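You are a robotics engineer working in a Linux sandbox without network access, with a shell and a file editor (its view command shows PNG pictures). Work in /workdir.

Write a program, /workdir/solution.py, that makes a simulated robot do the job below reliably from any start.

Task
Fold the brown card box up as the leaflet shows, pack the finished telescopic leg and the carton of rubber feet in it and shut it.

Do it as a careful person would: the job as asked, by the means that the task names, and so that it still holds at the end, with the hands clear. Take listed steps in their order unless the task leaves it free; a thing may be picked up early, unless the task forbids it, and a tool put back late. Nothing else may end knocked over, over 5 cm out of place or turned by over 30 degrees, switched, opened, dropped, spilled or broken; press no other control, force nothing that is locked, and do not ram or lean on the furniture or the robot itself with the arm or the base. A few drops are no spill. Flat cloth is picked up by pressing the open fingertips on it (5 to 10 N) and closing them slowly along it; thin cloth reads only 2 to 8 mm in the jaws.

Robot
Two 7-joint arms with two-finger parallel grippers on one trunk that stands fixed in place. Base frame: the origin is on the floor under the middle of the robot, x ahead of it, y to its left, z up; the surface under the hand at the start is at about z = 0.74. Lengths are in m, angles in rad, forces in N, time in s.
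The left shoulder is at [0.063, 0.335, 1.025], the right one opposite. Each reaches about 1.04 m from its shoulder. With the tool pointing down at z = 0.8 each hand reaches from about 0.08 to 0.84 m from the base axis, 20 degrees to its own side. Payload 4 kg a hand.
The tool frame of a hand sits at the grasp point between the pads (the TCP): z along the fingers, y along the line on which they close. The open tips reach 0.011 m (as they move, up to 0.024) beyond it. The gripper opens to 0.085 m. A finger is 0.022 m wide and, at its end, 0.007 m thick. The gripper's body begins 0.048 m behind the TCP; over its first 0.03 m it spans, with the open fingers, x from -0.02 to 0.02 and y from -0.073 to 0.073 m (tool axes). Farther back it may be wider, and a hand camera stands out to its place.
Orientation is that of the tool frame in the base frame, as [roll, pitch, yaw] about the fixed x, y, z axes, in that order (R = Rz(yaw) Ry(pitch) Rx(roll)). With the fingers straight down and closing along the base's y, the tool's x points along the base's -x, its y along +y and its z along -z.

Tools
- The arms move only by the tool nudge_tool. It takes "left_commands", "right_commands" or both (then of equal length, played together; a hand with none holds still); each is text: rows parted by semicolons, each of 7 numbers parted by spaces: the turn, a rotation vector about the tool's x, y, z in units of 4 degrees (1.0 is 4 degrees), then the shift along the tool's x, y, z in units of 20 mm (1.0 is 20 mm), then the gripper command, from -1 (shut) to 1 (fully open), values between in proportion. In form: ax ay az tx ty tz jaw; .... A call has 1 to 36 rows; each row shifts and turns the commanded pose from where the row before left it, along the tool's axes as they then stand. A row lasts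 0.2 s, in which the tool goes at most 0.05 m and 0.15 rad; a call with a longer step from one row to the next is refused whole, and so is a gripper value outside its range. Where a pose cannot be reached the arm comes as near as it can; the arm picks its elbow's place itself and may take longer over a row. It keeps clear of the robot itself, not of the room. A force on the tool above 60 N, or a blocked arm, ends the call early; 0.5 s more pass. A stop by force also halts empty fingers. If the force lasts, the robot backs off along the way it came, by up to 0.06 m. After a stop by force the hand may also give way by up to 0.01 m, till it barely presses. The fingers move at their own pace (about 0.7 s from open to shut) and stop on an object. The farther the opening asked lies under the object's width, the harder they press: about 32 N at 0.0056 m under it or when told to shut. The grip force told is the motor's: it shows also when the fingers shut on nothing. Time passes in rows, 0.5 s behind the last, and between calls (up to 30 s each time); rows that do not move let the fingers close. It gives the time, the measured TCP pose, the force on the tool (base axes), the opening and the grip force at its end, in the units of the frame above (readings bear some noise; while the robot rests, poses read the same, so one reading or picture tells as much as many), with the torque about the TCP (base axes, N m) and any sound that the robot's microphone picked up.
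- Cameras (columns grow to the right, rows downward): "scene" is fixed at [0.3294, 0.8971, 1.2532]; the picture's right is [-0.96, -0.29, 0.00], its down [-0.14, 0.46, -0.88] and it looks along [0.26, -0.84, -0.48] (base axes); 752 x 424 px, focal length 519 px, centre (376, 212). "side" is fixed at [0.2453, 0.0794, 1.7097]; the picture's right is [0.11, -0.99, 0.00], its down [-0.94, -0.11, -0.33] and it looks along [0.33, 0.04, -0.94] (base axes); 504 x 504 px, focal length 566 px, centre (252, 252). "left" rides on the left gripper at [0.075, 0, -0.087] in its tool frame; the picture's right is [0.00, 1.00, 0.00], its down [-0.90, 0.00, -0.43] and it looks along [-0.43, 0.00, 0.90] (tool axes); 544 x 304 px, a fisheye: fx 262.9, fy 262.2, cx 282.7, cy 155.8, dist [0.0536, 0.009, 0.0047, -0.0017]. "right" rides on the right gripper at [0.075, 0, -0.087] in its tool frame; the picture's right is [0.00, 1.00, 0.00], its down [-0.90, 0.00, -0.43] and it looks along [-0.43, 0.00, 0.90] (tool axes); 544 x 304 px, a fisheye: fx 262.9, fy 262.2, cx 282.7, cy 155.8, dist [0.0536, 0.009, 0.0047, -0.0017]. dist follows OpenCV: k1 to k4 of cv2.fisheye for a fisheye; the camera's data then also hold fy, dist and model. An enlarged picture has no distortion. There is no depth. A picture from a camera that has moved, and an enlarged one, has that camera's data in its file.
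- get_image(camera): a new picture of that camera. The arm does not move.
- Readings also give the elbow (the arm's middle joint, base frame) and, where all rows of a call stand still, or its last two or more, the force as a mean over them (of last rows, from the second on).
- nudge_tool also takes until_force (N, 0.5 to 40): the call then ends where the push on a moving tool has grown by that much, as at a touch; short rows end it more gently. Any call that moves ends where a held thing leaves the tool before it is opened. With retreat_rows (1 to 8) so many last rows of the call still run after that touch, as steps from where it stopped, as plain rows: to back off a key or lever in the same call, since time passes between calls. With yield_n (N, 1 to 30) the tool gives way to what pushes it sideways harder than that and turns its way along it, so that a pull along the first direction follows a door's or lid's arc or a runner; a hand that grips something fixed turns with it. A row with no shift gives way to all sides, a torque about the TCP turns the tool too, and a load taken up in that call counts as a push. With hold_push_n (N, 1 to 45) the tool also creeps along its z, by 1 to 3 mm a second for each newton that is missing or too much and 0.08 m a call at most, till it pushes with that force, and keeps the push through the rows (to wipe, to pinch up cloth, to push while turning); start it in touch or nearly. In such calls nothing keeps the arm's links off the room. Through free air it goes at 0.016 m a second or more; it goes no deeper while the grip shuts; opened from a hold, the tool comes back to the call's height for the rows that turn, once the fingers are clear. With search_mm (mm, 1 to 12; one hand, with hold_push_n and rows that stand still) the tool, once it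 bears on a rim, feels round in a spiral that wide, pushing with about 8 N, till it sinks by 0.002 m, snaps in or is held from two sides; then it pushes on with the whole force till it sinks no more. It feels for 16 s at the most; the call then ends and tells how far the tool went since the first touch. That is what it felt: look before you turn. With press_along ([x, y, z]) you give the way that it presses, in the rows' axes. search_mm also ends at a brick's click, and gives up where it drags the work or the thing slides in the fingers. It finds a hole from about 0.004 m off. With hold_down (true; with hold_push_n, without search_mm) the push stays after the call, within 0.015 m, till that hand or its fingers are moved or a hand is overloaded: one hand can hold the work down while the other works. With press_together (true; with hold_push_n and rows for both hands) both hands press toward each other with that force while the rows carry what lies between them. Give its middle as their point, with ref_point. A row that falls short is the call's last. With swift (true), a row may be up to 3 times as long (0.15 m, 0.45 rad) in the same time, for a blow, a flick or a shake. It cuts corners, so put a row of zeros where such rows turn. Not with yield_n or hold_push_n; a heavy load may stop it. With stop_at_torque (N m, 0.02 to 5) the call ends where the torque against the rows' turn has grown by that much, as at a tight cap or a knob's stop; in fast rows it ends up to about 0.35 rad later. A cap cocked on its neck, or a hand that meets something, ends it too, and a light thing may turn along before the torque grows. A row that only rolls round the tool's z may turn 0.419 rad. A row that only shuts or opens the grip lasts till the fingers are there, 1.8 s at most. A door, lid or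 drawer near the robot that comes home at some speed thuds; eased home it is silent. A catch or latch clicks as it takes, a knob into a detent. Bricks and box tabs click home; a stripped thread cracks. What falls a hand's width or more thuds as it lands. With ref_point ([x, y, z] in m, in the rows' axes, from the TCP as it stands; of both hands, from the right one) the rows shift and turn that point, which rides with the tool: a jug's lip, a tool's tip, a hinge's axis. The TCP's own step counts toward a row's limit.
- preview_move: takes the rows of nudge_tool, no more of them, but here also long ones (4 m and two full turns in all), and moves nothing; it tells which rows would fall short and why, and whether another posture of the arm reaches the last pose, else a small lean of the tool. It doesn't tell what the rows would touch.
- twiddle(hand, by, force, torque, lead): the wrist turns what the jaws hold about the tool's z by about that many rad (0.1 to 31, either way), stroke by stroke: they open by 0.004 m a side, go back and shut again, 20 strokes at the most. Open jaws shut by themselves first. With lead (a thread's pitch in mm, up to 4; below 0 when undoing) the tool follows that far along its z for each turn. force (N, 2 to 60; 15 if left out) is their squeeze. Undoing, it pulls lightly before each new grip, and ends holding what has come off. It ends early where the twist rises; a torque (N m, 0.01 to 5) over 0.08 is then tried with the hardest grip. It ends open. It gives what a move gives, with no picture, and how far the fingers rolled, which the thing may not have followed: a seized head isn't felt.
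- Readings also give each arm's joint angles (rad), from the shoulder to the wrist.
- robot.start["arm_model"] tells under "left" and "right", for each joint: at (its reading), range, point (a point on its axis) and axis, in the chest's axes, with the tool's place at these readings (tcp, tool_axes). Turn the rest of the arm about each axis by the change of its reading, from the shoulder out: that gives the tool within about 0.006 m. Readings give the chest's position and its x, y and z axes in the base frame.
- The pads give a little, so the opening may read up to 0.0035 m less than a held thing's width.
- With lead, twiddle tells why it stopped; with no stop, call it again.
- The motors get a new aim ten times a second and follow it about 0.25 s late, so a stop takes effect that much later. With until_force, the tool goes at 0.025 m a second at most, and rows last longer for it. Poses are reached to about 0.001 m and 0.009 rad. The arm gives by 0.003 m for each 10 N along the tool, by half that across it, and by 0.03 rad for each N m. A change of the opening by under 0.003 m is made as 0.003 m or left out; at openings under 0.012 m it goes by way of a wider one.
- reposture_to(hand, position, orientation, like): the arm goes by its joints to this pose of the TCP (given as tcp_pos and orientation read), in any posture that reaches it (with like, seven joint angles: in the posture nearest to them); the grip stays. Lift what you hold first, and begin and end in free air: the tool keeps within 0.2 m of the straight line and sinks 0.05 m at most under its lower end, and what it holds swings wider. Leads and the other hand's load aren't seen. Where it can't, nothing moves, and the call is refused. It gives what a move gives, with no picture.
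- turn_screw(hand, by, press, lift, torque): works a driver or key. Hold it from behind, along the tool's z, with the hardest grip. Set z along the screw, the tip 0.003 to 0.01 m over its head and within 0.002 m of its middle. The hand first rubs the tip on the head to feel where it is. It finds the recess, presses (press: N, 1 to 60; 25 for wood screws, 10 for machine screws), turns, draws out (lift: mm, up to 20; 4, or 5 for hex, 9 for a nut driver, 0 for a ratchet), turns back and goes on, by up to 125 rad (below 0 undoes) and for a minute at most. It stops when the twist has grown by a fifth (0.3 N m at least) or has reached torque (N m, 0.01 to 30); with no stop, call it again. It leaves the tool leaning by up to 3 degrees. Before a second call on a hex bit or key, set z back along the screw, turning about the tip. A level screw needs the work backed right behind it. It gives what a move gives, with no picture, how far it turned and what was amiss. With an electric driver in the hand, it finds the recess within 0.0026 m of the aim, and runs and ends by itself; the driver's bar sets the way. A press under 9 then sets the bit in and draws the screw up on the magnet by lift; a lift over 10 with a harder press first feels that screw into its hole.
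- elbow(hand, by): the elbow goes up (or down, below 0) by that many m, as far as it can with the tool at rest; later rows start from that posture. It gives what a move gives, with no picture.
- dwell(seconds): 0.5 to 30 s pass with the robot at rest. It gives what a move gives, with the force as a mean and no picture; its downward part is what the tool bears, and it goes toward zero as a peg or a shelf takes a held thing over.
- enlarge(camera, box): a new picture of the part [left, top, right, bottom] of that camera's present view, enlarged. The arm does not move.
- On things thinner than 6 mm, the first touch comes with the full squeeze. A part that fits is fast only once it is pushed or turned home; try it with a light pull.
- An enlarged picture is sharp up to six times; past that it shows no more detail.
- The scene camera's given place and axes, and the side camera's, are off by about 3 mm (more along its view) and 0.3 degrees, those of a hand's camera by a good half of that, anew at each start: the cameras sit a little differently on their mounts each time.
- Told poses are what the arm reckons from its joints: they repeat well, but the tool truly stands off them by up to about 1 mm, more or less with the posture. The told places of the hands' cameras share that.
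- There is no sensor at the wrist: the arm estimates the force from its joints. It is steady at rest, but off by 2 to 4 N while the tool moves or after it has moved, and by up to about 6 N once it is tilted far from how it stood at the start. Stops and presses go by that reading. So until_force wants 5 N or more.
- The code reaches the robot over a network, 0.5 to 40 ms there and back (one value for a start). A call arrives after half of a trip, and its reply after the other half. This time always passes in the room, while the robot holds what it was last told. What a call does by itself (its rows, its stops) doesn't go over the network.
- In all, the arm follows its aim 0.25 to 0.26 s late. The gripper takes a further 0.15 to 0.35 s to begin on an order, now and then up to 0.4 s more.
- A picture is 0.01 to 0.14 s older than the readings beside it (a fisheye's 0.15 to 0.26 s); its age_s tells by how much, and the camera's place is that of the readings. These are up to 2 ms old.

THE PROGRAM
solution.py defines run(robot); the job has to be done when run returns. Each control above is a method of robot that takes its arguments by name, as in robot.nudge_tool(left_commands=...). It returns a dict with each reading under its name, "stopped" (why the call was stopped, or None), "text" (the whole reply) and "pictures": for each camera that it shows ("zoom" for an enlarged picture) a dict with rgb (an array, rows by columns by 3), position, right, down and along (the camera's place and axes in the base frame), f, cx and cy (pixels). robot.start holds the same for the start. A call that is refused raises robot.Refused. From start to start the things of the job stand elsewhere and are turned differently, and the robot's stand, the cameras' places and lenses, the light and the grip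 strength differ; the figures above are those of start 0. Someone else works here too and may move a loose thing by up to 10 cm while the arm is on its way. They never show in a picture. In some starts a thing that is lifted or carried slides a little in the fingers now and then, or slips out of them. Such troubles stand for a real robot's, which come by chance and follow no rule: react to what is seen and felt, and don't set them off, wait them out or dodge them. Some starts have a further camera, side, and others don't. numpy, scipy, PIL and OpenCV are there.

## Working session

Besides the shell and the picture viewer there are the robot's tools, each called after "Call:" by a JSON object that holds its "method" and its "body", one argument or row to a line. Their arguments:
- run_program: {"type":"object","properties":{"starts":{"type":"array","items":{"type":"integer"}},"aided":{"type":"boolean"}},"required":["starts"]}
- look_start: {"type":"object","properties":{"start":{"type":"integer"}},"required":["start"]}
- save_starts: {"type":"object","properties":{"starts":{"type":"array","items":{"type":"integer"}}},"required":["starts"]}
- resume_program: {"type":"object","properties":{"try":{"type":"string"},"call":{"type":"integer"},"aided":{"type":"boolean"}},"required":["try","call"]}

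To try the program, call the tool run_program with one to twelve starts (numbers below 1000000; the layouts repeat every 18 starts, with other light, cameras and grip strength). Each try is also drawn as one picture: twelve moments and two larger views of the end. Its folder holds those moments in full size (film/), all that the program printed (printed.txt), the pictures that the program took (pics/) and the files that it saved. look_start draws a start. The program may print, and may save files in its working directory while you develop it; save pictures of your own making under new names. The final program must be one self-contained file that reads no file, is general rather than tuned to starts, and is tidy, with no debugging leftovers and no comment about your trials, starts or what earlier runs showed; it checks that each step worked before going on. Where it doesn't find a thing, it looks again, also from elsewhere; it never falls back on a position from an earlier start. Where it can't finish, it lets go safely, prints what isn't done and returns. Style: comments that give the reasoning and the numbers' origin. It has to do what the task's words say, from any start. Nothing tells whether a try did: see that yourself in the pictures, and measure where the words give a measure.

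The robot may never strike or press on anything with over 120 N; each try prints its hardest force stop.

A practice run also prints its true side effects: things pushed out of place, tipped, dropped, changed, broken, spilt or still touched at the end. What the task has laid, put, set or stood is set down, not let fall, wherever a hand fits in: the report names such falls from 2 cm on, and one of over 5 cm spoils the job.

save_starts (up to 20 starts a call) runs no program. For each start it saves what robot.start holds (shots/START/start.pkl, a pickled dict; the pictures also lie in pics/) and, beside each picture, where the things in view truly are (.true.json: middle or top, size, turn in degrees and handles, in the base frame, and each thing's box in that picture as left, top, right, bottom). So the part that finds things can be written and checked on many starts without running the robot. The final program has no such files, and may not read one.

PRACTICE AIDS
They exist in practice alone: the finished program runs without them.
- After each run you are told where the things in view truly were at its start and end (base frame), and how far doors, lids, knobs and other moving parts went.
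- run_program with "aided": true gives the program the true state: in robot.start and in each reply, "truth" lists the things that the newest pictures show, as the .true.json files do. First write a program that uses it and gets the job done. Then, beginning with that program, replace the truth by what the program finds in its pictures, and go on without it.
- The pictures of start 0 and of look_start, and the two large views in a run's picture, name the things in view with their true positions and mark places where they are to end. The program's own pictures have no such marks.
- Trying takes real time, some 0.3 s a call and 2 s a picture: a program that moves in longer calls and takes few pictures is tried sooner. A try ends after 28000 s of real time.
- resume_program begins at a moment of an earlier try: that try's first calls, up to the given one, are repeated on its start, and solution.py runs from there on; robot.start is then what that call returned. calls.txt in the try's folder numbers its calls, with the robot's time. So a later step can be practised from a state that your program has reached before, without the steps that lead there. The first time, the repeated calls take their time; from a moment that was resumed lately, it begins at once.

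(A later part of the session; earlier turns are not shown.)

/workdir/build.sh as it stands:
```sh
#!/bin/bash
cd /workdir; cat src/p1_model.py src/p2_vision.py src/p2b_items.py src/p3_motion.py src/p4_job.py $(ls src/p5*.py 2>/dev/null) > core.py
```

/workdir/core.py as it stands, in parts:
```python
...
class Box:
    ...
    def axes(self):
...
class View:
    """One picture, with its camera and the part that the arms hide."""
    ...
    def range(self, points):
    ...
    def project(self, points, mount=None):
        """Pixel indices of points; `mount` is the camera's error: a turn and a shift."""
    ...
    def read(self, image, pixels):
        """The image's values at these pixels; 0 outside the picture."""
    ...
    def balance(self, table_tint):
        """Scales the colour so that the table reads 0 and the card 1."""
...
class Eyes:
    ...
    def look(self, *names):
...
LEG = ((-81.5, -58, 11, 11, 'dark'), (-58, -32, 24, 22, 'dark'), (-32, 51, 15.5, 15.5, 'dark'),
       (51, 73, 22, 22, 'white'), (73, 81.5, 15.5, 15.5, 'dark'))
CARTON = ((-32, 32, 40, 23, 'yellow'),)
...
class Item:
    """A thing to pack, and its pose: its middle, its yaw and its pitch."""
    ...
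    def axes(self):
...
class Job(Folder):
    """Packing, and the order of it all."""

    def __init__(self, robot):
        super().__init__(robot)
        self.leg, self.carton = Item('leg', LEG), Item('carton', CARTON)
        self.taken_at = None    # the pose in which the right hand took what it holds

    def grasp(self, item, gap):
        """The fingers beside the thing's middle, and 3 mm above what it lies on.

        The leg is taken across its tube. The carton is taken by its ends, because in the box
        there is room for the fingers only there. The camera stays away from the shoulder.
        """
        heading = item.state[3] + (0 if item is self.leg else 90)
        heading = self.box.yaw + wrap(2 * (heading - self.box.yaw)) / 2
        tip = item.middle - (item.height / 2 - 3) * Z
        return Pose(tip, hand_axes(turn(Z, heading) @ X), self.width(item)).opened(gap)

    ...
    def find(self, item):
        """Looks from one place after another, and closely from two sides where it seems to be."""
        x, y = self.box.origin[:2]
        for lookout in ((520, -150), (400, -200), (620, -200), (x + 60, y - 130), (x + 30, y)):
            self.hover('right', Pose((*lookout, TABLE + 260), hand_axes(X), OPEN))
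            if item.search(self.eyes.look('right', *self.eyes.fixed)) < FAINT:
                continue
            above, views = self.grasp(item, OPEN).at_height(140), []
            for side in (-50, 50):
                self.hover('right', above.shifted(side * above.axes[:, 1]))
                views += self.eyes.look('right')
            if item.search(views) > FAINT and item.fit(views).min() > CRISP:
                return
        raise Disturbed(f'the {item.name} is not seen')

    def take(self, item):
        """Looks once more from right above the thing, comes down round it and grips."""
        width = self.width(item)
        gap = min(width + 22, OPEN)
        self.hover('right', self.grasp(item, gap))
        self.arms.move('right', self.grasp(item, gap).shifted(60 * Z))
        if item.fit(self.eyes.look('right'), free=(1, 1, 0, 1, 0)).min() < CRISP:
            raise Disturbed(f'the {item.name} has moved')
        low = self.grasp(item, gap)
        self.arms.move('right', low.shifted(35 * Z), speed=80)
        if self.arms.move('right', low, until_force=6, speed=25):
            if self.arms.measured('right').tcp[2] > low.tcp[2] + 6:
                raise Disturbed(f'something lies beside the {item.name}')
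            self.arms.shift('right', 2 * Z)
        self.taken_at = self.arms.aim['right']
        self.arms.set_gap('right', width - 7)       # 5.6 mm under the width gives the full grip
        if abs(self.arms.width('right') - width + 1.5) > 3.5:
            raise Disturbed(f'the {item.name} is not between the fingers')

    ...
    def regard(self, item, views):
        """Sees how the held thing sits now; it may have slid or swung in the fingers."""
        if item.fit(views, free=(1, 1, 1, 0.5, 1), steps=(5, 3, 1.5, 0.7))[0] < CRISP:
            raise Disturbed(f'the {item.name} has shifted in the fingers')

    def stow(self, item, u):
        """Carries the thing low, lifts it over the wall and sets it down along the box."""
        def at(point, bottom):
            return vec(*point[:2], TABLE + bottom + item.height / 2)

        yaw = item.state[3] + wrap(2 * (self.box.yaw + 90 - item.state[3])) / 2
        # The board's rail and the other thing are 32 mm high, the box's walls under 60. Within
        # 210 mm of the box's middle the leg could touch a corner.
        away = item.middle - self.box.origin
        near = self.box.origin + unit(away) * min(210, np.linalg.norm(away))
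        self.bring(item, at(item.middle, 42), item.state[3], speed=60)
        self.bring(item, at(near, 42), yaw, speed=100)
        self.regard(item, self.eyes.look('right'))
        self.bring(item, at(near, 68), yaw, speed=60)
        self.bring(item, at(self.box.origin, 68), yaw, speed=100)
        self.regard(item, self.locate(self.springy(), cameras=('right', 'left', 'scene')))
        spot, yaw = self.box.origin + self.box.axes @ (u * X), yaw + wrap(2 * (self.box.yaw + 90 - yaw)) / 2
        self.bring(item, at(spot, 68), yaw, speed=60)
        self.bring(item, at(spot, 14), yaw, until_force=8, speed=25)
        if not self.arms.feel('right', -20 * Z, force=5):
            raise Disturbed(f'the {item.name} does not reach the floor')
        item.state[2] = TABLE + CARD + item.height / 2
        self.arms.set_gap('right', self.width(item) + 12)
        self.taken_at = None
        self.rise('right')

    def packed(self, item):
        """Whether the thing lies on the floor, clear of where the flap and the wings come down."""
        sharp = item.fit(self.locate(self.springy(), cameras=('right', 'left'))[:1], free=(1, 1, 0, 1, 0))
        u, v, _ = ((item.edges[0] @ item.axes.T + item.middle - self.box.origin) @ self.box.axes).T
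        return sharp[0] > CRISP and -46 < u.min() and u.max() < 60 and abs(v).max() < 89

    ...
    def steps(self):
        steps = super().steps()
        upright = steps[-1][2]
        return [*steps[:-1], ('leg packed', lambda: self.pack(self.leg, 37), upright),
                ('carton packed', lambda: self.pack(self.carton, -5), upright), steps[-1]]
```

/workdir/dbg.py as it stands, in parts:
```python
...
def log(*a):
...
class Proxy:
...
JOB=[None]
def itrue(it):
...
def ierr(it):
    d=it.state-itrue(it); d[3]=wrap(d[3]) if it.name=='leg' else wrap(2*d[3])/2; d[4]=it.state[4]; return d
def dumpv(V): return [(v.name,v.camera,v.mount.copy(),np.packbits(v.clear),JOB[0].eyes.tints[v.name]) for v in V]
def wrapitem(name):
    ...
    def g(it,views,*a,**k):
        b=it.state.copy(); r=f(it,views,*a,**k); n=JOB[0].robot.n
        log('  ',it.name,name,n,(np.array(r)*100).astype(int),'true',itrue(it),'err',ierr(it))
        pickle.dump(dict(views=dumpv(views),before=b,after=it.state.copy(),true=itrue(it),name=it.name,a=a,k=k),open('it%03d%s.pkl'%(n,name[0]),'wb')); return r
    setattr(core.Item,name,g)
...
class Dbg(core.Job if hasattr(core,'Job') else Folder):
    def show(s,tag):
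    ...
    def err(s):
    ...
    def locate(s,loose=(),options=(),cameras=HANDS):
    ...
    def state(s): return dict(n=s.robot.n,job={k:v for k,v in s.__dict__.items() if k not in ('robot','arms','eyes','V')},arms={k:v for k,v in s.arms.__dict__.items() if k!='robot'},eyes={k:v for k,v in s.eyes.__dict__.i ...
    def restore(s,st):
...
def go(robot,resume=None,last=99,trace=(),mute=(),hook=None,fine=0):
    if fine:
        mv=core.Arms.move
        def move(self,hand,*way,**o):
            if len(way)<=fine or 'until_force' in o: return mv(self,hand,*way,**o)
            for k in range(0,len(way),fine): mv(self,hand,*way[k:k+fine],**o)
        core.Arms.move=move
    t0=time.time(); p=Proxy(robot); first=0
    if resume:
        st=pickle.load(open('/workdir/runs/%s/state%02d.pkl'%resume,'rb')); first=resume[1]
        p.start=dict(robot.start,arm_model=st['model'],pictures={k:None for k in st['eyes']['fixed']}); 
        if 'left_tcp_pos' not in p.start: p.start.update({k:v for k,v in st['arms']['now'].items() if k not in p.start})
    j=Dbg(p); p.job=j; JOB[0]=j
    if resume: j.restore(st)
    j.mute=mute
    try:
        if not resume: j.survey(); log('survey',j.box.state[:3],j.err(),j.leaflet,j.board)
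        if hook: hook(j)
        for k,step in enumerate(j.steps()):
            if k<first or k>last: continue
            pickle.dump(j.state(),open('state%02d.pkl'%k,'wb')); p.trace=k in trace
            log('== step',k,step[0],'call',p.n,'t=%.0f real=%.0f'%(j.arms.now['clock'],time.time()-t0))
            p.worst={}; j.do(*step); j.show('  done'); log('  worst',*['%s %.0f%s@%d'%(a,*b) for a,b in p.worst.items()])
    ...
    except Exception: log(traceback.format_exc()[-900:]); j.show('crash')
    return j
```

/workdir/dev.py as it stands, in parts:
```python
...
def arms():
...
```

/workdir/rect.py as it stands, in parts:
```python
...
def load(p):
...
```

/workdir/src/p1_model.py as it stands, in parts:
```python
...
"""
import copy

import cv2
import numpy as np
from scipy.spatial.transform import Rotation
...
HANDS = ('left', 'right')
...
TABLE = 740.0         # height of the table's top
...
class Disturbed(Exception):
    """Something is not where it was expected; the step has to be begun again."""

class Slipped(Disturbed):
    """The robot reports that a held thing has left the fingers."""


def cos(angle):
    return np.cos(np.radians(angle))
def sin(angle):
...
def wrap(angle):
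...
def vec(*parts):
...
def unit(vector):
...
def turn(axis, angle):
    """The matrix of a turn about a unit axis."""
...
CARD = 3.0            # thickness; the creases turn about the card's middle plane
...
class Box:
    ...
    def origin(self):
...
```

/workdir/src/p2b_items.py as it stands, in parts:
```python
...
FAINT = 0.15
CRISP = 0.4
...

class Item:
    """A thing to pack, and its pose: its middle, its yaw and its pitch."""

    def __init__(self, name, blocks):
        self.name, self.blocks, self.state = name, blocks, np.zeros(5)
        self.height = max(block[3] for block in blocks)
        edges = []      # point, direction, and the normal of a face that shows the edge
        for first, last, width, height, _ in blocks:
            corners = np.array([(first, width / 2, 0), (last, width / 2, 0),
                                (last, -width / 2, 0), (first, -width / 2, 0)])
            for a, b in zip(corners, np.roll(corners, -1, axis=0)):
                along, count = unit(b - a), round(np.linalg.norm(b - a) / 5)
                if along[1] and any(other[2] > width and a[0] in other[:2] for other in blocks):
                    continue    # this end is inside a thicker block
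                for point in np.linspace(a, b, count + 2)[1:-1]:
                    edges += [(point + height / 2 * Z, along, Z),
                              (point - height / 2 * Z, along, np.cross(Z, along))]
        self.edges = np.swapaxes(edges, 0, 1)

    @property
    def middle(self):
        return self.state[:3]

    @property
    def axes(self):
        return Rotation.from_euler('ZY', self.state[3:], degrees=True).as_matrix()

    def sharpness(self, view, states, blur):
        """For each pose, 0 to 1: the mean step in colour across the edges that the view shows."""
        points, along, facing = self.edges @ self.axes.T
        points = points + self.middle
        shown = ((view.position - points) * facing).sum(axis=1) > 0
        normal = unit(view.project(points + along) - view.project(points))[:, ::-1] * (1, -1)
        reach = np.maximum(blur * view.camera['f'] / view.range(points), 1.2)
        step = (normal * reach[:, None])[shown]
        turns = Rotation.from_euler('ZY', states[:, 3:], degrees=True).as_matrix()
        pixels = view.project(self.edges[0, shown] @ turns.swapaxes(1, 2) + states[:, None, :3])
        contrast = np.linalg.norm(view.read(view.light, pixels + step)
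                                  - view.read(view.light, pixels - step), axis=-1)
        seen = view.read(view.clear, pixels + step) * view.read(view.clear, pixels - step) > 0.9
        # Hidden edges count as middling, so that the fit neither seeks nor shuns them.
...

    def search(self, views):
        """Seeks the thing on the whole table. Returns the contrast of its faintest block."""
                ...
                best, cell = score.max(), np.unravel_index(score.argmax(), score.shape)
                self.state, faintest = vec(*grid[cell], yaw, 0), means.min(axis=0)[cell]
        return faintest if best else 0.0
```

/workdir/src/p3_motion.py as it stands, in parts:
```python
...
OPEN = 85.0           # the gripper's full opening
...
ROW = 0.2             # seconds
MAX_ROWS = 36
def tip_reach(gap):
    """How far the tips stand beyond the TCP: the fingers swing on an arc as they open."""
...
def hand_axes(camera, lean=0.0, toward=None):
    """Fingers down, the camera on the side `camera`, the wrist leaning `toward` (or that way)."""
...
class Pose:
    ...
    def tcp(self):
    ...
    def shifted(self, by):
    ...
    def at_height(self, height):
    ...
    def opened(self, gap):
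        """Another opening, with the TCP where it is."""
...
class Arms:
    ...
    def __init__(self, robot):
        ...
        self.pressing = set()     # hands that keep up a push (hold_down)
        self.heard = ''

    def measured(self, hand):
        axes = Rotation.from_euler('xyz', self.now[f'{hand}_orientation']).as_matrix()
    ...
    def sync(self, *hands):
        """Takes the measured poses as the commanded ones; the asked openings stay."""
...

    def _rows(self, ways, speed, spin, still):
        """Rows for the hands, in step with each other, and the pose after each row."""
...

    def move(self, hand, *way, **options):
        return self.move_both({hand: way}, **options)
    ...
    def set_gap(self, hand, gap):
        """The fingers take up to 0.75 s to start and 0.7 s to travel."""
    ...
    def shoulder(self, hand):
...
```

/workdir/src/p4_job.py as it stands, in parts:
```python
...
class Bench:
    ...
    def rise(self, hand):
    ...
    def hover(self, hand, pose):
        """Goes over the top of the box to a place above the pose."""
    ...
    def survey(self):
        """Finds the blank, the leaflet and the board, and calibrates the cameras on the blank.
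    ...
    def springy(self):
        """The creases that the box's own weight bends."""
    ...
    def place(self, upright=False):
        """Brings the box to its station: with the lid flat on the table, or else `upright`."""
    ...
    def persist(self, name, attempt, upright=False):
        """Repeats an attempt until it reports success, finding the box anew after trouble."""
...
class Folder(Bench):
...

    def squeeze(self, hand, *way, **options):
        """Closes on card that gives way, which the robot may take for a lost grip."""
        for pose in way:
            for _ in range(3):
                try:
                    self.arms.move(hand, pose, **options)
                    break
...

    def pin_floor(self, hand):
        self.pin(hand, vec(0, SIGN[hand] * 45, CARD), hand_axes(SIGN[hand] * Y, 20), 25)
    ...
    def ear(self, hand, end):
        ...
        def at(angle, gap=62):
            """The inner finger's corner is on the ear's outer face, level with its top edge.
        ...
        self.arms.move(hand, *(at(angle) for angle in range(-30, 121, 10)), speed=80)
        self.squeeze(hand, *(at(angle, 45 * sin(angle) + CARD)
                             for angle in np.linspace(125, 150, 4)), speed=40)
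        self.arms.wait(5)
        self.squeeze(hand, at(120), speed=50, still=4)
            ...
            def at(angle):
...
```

View /workdir/runs/054_start7/film.png

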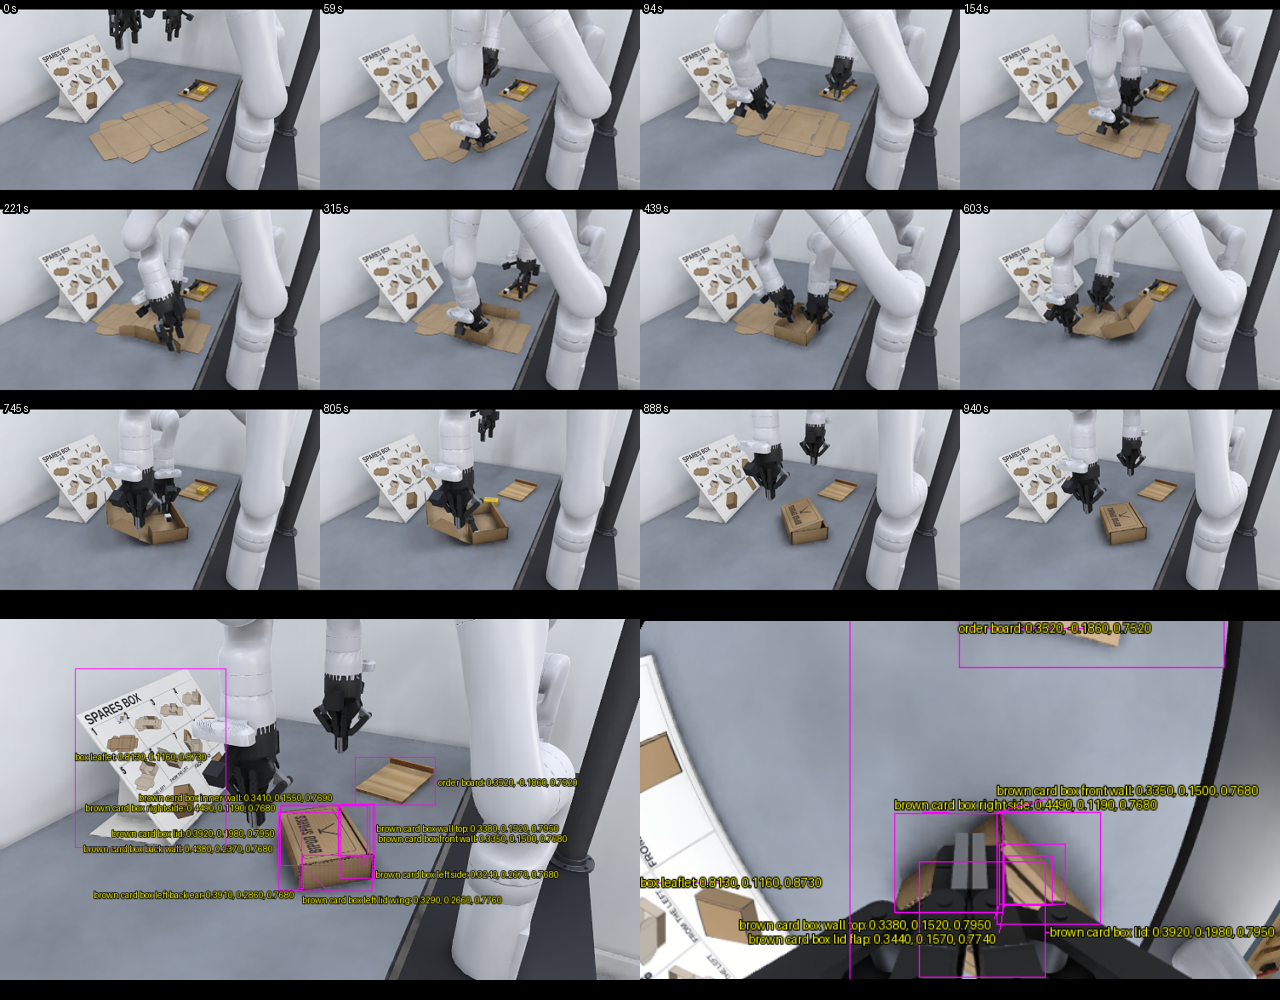

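```bash
cd /workdir; cat >> it.py <<'EOF'
def loadit(f):
    d=pickle.load(open(f,'rb')); V=[]
    for name,cam,mount,clear,tint in d['views']:
        v=View(name,cam,mount,[]); v.clear=np.unpackbits(clear)[:v.grey.size].reshape(v.grey.shape)>0; v.balance(tint); V.append(v)
    it=Item(d['name'],LEG if d['name']=='leg' else CARTON); it.state=d['before'].copy(); return d,V,it
def drawit(v,it,states,S=1.0):
    im=cv2.resize(np.asarray(v.camera['rgb']).copy(),None,fx=S,fy=S,interpolation=cv2.INTER_CUBIC)
    k=cv2.resize((~v.clear).astype(np.uint8),im.shape[1::-1])>0; im[k]=im[k]*0.7+np.array([0,0,70])
    old=it.state
    for st,col in zip(states,((0,255,0),(255,0,0),(0,255,255))):
        it.state=st; P,A,F=it.edges@it.axes.T; P=P+it.middle; sh=((v.position-P)*F).sum(1)>0
        for a in v.project(P[sh]): cv2.circle(im,tuple(int(x) for x in ((a+.5)*S-.5)*8),9,col,-1,shift=3)
    it.state=old; return im
def tile(ims,cols,name='/workdir/v1.png'):
    w=max(i.shape[1] for i in ims); h=max(i.shape[0] for i in ims); M=np.zeros((h*-(-len(ims)//cols),w*cols,3),np.uint8)
    for k,i in enumerate(ims): M[k//cols*h:,k%cols*w:][:i.shape[0],:i.shape[1]]=i
    Image.fromarray(M).save(name)
EOF
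python - <<'EOF'
from it import *
ims=[]
for f,ks in (('it455f',[0]),('it461f',[0]),('it493f',[0]),('it499f',[0]),('it461f',[1]),('it499f',[1])):
    d,V,it=loadit(f'runs/054_start7/{f}.pkl'); t=d['true'].copy(); t[4]=0
    for k in ks: ims.append(drawit(V[k],it,[t,d['after']],1.2))
tile(ims,2)
EOF
```

```text
(no output)
```

View /workdir/v1.png

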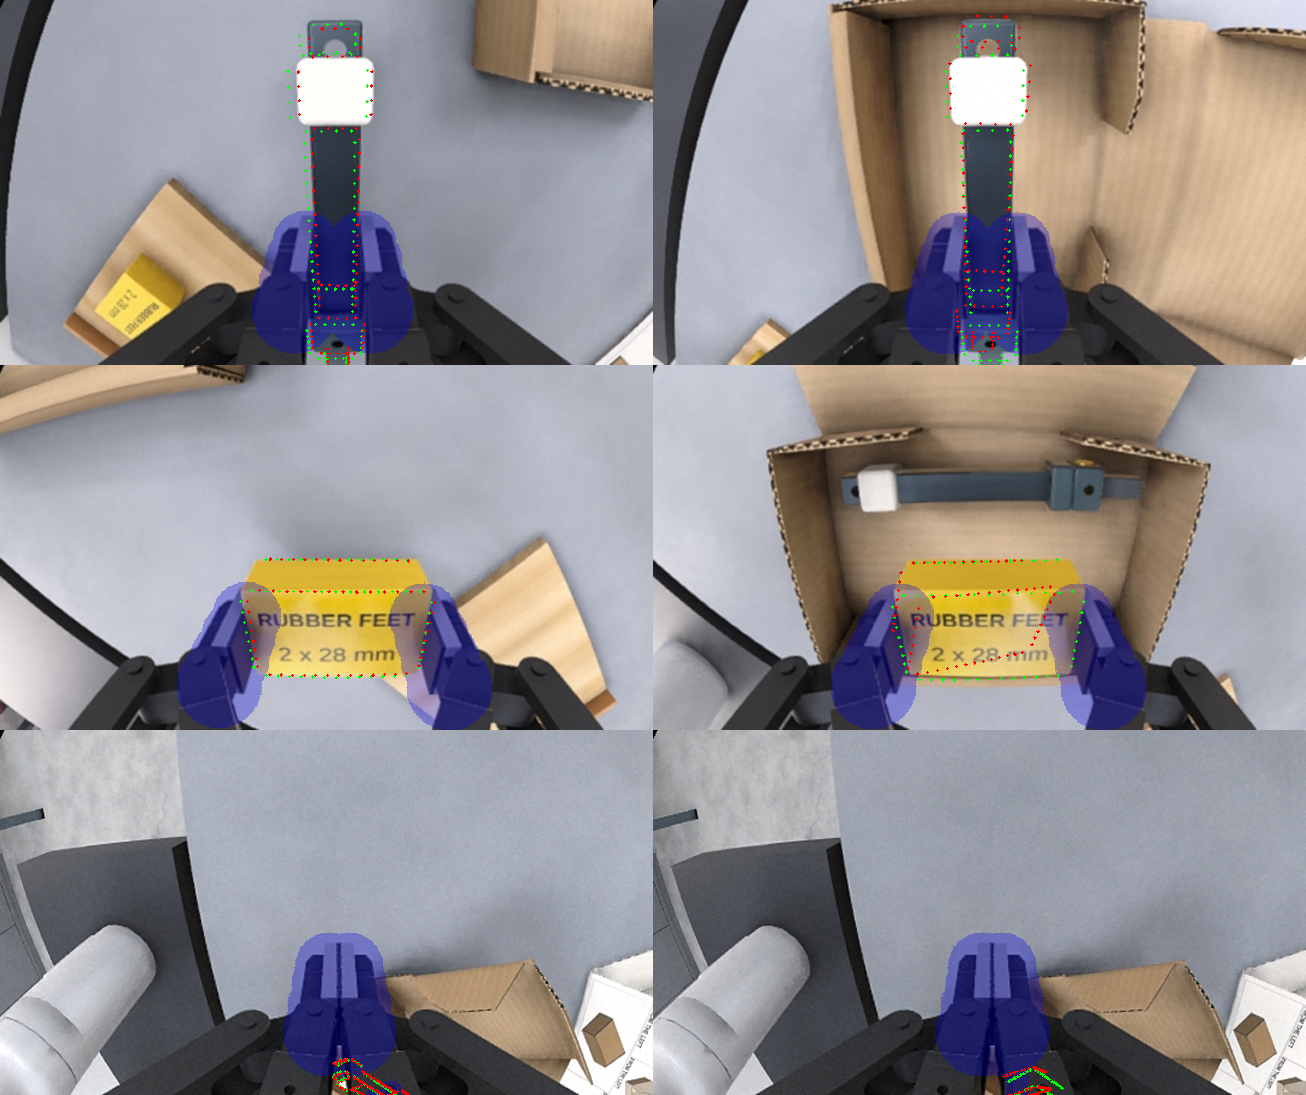

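```bash
cd /workdir; python - <<'EOF'
p='/workdir/src/p2b_items.py'; s=open(p).read()
a=s.index('class Item:'); b=s.index('    def search(self, views):')
s=s[:a]+'''class Item:
    """A thing to pack, with its middle and its axes; the first axis runs along it."""

    def __init__(self, name, blocks, grip):
        self.name, self.blocks, self.grip = name, blocks, grip
        self.height = max(block[3] for block in blocks)
        self.middle, self.axes = np.zeros(3), np.eye(3)
        edges = []      # point, direction, and the normal of a face that shows the edge
        for first, last, width, height, _ in blocks:
            corners = np.array([(first, width / 2, 0), (last, width / 2, 0),
                                (last, -width / 2, 0), (first, -width / 2, 0)])
            for a, b in zip(corners, np.roll(corners, -1, axis=0)):
                along, count = unit(b - a), round(np.linalg.norm(b - a) / 5)
                if along[1] and any(other[2] > width and a[0] in other[:2] for other in blocks):
                    continue    # this end is inside a thicker block
                for point in np.linspace(a, b, count + 2)[1:-1]:
                    edges += [(point + height / 2 * Z, along, Z),
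                              (point - height / 2 * Z, along, np.cross(Z, along))]
        self.edges = np.swapaxes(edges, 0, 1)

    @property
    def yaw(self):
        return np.degrees(np.arctan2(self.axes[1, 0], self.axes[0, 0]))

    def points(self):
        return self.edges[0] @ self.axes.T + self.middle

    def sharpness(self, view, middles, axes, blur):
        """For each pose, 0 to 1: the mean step in colour across the edges that the view shows."""
        points, (along, facing) = self.points(), self.edges[1:] @ self.axes.T
        shown = ((view.position - points) * facing).sum(axis=1) > 0
        normal = unit(view.project(points + along) - view.project(points))[:, ::-1] * (1, -1)
        reach = np.maximum(blur * view.camera['f'] / view.range(points), 1.2)
        pixels = view.project(self.edges[0, shown] @ axes.swapaxes(1, 2) + middles[:, None])
        sides = [pixels + sign * (normal * reach[:, None])[shown] for sign in (-1, 1)]
        contrast = np.linalg.norm(np.subtract(*(view.read(view.light, at) for at in sides)), axis=2)
        seen = np.minimum(*(view.read(view.clear, at) for at in sides)) > 0.9
        # Hidden edges count as middling, so that the fit neither seeks nor shuns them.
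        return np.where(seen, contrast / (contrast + 0.3), 0.3).mean(axis=1)

    def fit(self, views, shifts, pivot=Z, steps=(4, 2, 1, 0.5)):
        """Climbs to the sharpest pose, along `shifts` and about `pivot`, in shrinking steps.

        Returns the sharpness in the worst view.
        """
        moves = np.array(list(itertools.product((0, -1, 1), repeat=len(shifts) + 1)))
        for step in steps:
            for _ in range(5):
                middles = self.middle + step * moves[:, 1:] @ shifts
                axes = np.array([turn(pivot, step * move) for move in moves[:, 0]]) @ self.axes
                scores = np.array([self.sharpness(view, middles, axes, 0.8 * step)
                                   for view in views])
                best = scores.sum(axis=0).argmax()
                self.middle, self.axes = middles[best], axes[best]
                if best == 0:
                    break
        return scores[:, best].min()

'''+s[b:]
s=s.replace("""                self.state, faintest = vec(*grid[cell], yaw, 0), means.min(axis=0)[cell]
""","""                self.middle, self.axes, faintest = grid[cell], turn(Z, yaw), means.min(axis=0)[cell]
""")
open(p,'w').write(s)
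p='/workdir/src/p1_model.py'; s=open(p).read()
s=s.replace("import copy\n","import copy\nimport itertools\nimport re\n")
s=s.replace('''class Slipped(Disturbed):
    """The robot reports that a held thing has left the fingers."""


''','')
open(p,'w').write(s)

p='/workdir/src/p3_motion.py'; s=open(p).read()
a=s.index('    def _rows('); b=s.index('    def move(self, hand')
s=s[:a]+'''    def _rows(self, hand, way, counts):
        """A hand's rows, each with the pose after it; `counts` rows lead to each pose."""
        rows = []
        for begin, goal, count in zip([self.aim[hand], *way], way, counts):
            swing = Rotation.from_matrix(begin.axes.T @ goal.axes).as_rotvec() / count
            shift, axes = (goal.tcp - begin.tcp) / count, begin.axes
            for k in range(1, count + 1):
                # The rows' units: 4 degrees, 20 mm, and -1 to 1 from shut to open.
                numbers = [*np.degrees(swing) / 4, *axes.T @ shift / 20, 2 * goal.gap / OPEN - 1]
                axes = begin.axes @ Rotation.from_rotvec(k * swing).as_matrix()
                tip = begin.tcp + k * shift + axes[:, 2] * tip_reach(goal.gap)
                rows.append((' '.join(f'{number:.4f}' for number in numbers),
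                             Pose(tip, axes, goal.gap)))
        return rows

    def _play(self, ways, speed, spin, options):
        """Plays the hands' ways in step. Tells why it stopped, and how many poses were passed."""
        def seconds(a, b):
            angle = Rotation.from_matrix(a.axes.T @ b.axes).magnitude()
            return max(np.linalg.norm(b.tcp - a.tcp) / speed, np.degrees(angle) / spin)

        times = np.max([list(map(seconds, [self.aim[hand], *way], way))
                        for hand, way in ways.items()], axis=0)
        counts = np.ceil(times / ROW - 1e-6).clip(1).astype(int)
        rows = {hand: self._rows(hand, way, counts) for hand, way in ways.items()}
        for first in range(0, counts.sum(), MAX_ROWS):
            parts = {hand: rows[hand][first:first + MAX_ROWS] for hand in ways}
            self.take(self.robot.nudge_tool(**options, **{
                f'{hand}_commands': '; '.join(row for row, _ in parts[hand]) for hand in ways}))
            self.aim.update({hand: parts[hand][-1][1] for hand in ways})
            why = self.now['stopped'] or ('out of reach' in self.now['text'] and 'out of reach')
            if why or 'hold_push_n' in options:
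                self.sync(*HANDS)     # the robot, too, starts afresh from where the hands are
            if why:
                row = re.search(r'row (\\d+)', why)
                return why, int((counts.cumsum() < first + int(row[1] if row else 1)).sum())
        return '', len(counts)

    def move_both(self, ways, speed=150.0, spin=35.0, still=0, **options):
        """Moves hands through lists of poses, at mm/s and degrees/s. True if a touch stopped it."""
        self.pressing -= set(ways)
        ways = {hand: [*way, *[way[-1]] * still] for hand, way in ways.items()}
        for _ in range(6):
            why, passed = self._play(ways, speed, spin, options)
            # Card that gives way between the fingers is reported as a lost grip; that is no harm.
            if self.holding or 'left the tool' not in why:
                break
            ways = {hand: way[min(passed, len(way) - 1):] for hand, way in ways.items()}
        if why and not ('until_force' in options and 'changed' in why):
            raise Disturbed(why)
        return bool(why)

'''+s[b:]
s=s.replace("""        self.heard = ''

    def measured""","""        self.holding = False      # whether something is being carried
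        self.heard = ''

    def measured""")
open(p,'w').write(s)

p='/workdir/src/p4_job.py'; s=open(p).read()
a=s.index('    def squeeze(self'); b=s.index('    def pin_floor')
s=s[:a]+s[b:]
s=s.replace("""        self.squeeze(hand, *(at(angle, 45 * sin(angle) + CARD)
                             for angle in np.linspace(125, 150, 4)), speed=40)
""","""        self.squeeze(hand, *(at(angle, 45 * sin(angle) + CARD)
                             for angle in np.linspace(125, 150, 4)), speed=40)
""")
s=s.replace('''    def pin_floor(self''','''    def squeeze(self, hand, *way, **options):
        """One call for each pose: the fingers lag by half a second, and catch up in between."""
        for pose in way:
            self.arms.move(hand, pose, **options)

    def pin_floor(self''')
open(p,'w').write(s)
EOF
cat > src/p5_pack.py <<'EOF'


class Job(Folder):
    """Packing, and the order of it all."""

    def __init__(self, robot):
        super().__init__(robot)
        self.leg, self.carton = Item('leg', LEG, 15.5), Item('carton', CARTON, 64)

    def grasp(self, item, gap):
        """The fingers beside the thing's middle, and 3 mm above what it lies on.

        The leg is taken across its tube. The carton is taken by its ends, because in the box
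        there is room for the fingers only there. The camera stays away from the shoulder.
        """
        heading = item.yaw + (0 if item is self.leg else 90)
        heading = self.box.yaw + wrap(2 * (heading - self.box.yaw)) / 2
        tip = item.middle - (item.height / 2 - 3) * Z
        return Pose(tip, hand_axes(turn(Z, heading) @ X), item.grip).opened(gap)

    def find(self, item):
        """Looks from one place after another, and closely from two sides where it seems to be."""
        x, y = self.box.origin[:2]
        for lookout in ((520, -150), (400, -200), (620, -200), (x + 60, y - 130), (x + 30, y)):
            self.hover('right', Pose((*lookout, TABLE + 260), hand_axes(X), OPEN))
            if item.search(self.eyes.look('right', *self.eyes.fixed)) < FAINT:
                continue
            above, views = self.grasp(item, OPEN).at_height(140), []
            for side in (-50, 50):
                self.hover('right', above.shifted(side * above.axes[:, 1]))
                views += self.eyes.look('right')
            if item.search(views) > FAINT and item.fit(views, (X, Y, Z)) > CRISP:
                return
        raise Disturbed(f'the {item.name} is not seen')

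    def take(self, item):
        """Looks once more from right above the thing, comes down round it and grips."""
        gap = min(item.grip + 22, OPEN)
        self.hover('right', self.grasp(item, gap))
        self.arms.move('right', self.grasp(item, gap).shifted(60 * Z))
        if item.fit(self.eyes.look('right'), (X, Y)) < CRISP:
            raise Disturbed(f'the {item.name} has moved')
        low = self.grasp(item, gap)
        self.arms.move('right', low.shifted(35 * Z), speed=80)
        if self.arms.move('right', low, until_force=6, speed=25):
            if self.arms.measured('right').tcp[2] > low.tcp[2] + 6:
                raise Disturbed(f'something lies beside the {item.name}')
            self.arms.shift('right', 2 * Z)
        self.arms.set_gap('right', item.grip - 7)       # 5.6 mm under the width is the full grip
        if not self.gripped(item):
            self.arms.set_gap('right', gap)
            raise Disturbed(f'the {item.name} is not between the fingers')

    def gripped(self, item):
        """The pads give, so the opening reads up to 3.5 mm less than the thing's width."""
        return -5 < self.arms.width('right') - item.grip < 2

    def bring(self, item, place, height, yaw, **options):
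        """Moves the held thing until it is level, with its underside at this height."""
        middle, axes = vec(*place[:2], TABLE + height + item.height / 2), turn(Z, yaw)
        hand, turned = self.arms.aim['right'], axes @ item.axes.T
        goal = Pose(middle + turned @ (hand.tip - item.middle), turned @ hand.axes, hand.gap)
        item.middle, item.axes = middle, axes
        return self.arms.move('right', goal, **options)

    def regard(self, item, view):
        """Sees how the held thing sits now: it can slide and swing in the plane of the pads."""
        across, along, down = self.arms.aim['right'].axes.T
        view.clear[:] = True        # the fingers' mask would cover most of the thing
        if item.fit([view], (across, down), along) < CRISP or item.axes[2, 2] < cos(20):
            raise Disturbed(f'the {item.name} has shifted in the fingers')

    def stow(self, item, u):
        """Carries the thing low, lifts it over the wall and sets it down along the box."""
        def along_box():
            return item.yaw + wrap(2 * (self.box.yaw + 90 - item.yaw)) / 2

        # The board's rail and the other thing are 32 mm high, the box's walls under 60. Within
        # 210 mm of the box's middle the leg could touch a corner.
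        away = item.middle - self.box.origin
        near = self.box.origin + unit(away) * min(210, np.linalg.norm(away))
        self.bring(item, item.middle, 42, item.yaw, speed=60)
        self.bring(item, near, 42, along_box(), speed=100)
        self.regard(item, *self.eyes.look('right'))
        self.bring(item, near, 68, along_box(), speed=60)
        self.bring(item, self.box.origin, 68, along_box(), speed=100)
        self.regard(item, self.locate(self.springy(), cameras=('right', 'left', 'scene'))[0])
        spot = self.box.origin + self.box.axes @ (u * X)
        self.bring(item, spot, 68, along_box(), speed=60)
        self.bring(item, spot, CARD - 10, along_box(), until_force=5, speed=25)

    def pack(self, item, u):
        x, y = self.box.origin[:2]
        self.hover('left', Pose((x - 50, y + 260, TABLE + 170), hand_axes(Y)))
        self.find(item)
        self.take(item)
        taken_at, self.arms.holding = self.arms.aim['right'], True
        try:
            self.stow(item, u)
        except (Disturbed, self.robot.Refused):
            if self.gripped(item):      # set it down where it came from, to take it afresh
                self.arms.rise('right', 80)
                self.arms.move('right', taken_at.at_height(80))
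                self.arms.move('right', taken_at.shifted(-6 * Z), until_force=5, speed=25)
            raise
        finally:
            self.arms.holding = False
            self.arms.set_gap('right', min(item.grip + 12, OPEN))
        self.rise('right')
        return self.packed(item)

    def packed(self, item):
        """Whether the thing lies on the floor, clear of where the flap and the wings come down."""
        item.middle[2] = TABLE + CARD + item.height / 2
        sharp = item.fit(self.locate(self.springy(), cameras=('right', 'left'))[:1], (X, Y))
        u, v, _ = ((item.points() - self.box.origin) @ self.box.axes).T
        return sharp > CRISP and -46 < u.min() and u.max() < 60 and abs(v).max() < 89

    def steps(self):
        steps = super().steps()
        upright = steps[-1][2]
        return [*steps[:-1], ('leg packed', lambda: self.pack(self.leg, 37), upright),
                ('carton packed', lambda: self.pack(self.carton, -5), upright), steps[-1]]
EOF
python - <<'EOF'
p='/workdir/dbg.py'; s=open(p).read()
s=s.replace("d=it.state-itrue(it); d[3]=wrap(d[3]) if it.name=='leg' else wrap(2*d[3])/2; d[4]=it.state[4]; return d","d=ist(it)-itrue(it); d[3]=wrap(d[3]) if it.name=='leg' else wrap(2*d[3])/2; return d\ndef ist(it): return np.array([*it.middle,it.yaw,np.degrees(np.arccos(min(1,it.axes[2,2])))])")
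s=s.replace("b=it.state.copy(); r=f(it","b=(it.middle.copy(),it.axes.copy()); r=f(it").replace("after=it.state.copy(),true","after=(it.middle.copy(),it.axes.copy()),true")
s=s.replace("if resume: j.restore(st)","if resume: j.restore(st); j.leg,j.carton=items").replace("    j=Dbg(p); p.job=j; JOB[0]=j","    j=Dbg(p); p.job=j; JOB[0]=j; items=(j.leg,j.carton)")
s+='''
def packonly(robot):
    t0=time.time(); p=Proxy(robot); j=Dbg(p); p.job=j; JOB[0]=j; j.keep=False; j.mute=('ear','side','wing','wall','flap','left','lid')
    try:
        j.survey(); log('survey',j.box.state[:3],j.err(),j.leaflet,j.board)
        j.place=lambda *a:None
        for name,attempt,_ in j.steps()[13:15]:
            log('== step',name,'call',p.n,'t=%.0f real=%.0f'%(j.arms.now['clock'],time.time()-t0)); p.worst={}
            j.persist(name,attempt,True); log('  worst',*['%s %.0f%s@%d'%(a,*b) for a,b in p.worst.items()])
    except Exception: log(traceback.format_exc()[-900:]); j.show('crash')
'''
open(p,'w').write(s)
p='/workdir/it.py'; s=open(p).read()
s=s.replace("it=Item(d['name'],LEG if d['name']=='leg' else CARTON); it.state=d['before'].copy(); return d,V,it","it=Item(d['name'],LEG if d['name']=='leg' else CARTON,0); it.middle,it.axes=d['before']; d['T']=(d['true'][:3],turn(Z,d['true'][3])); return d,V,it")
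s=s.replace("old=it.state","old=it.middle,it.axes").replace("it.state=st;","it.middle,it.axes=st;").replace("it.state=old","it.middle,it.axes=old")
open(p,'w').write(s)
EOF
./build.sh; python -c "import dbg"; cat > solution.py <<'EOF'
import sys; sys.path.insert(0,'/workdir')
from dbg import packonly
def run(robot): packonly(robot)
EOF
cat > logs.sh <<'EOF'
#!/bin/bash
# logs of the newest N run folders, filtered by an optional regex
for d in $(ls -dt /workdir/runs/* | head -${1:-1} | sort); do echo "#### $(basename $d)"; cat $d/log.txt | grep -v 'joints allow' | grep -E "${2:-.}" | cut -c1-${3:-170}; done
EOF
chmod +x logs.sh
```

```text
(no output)
```

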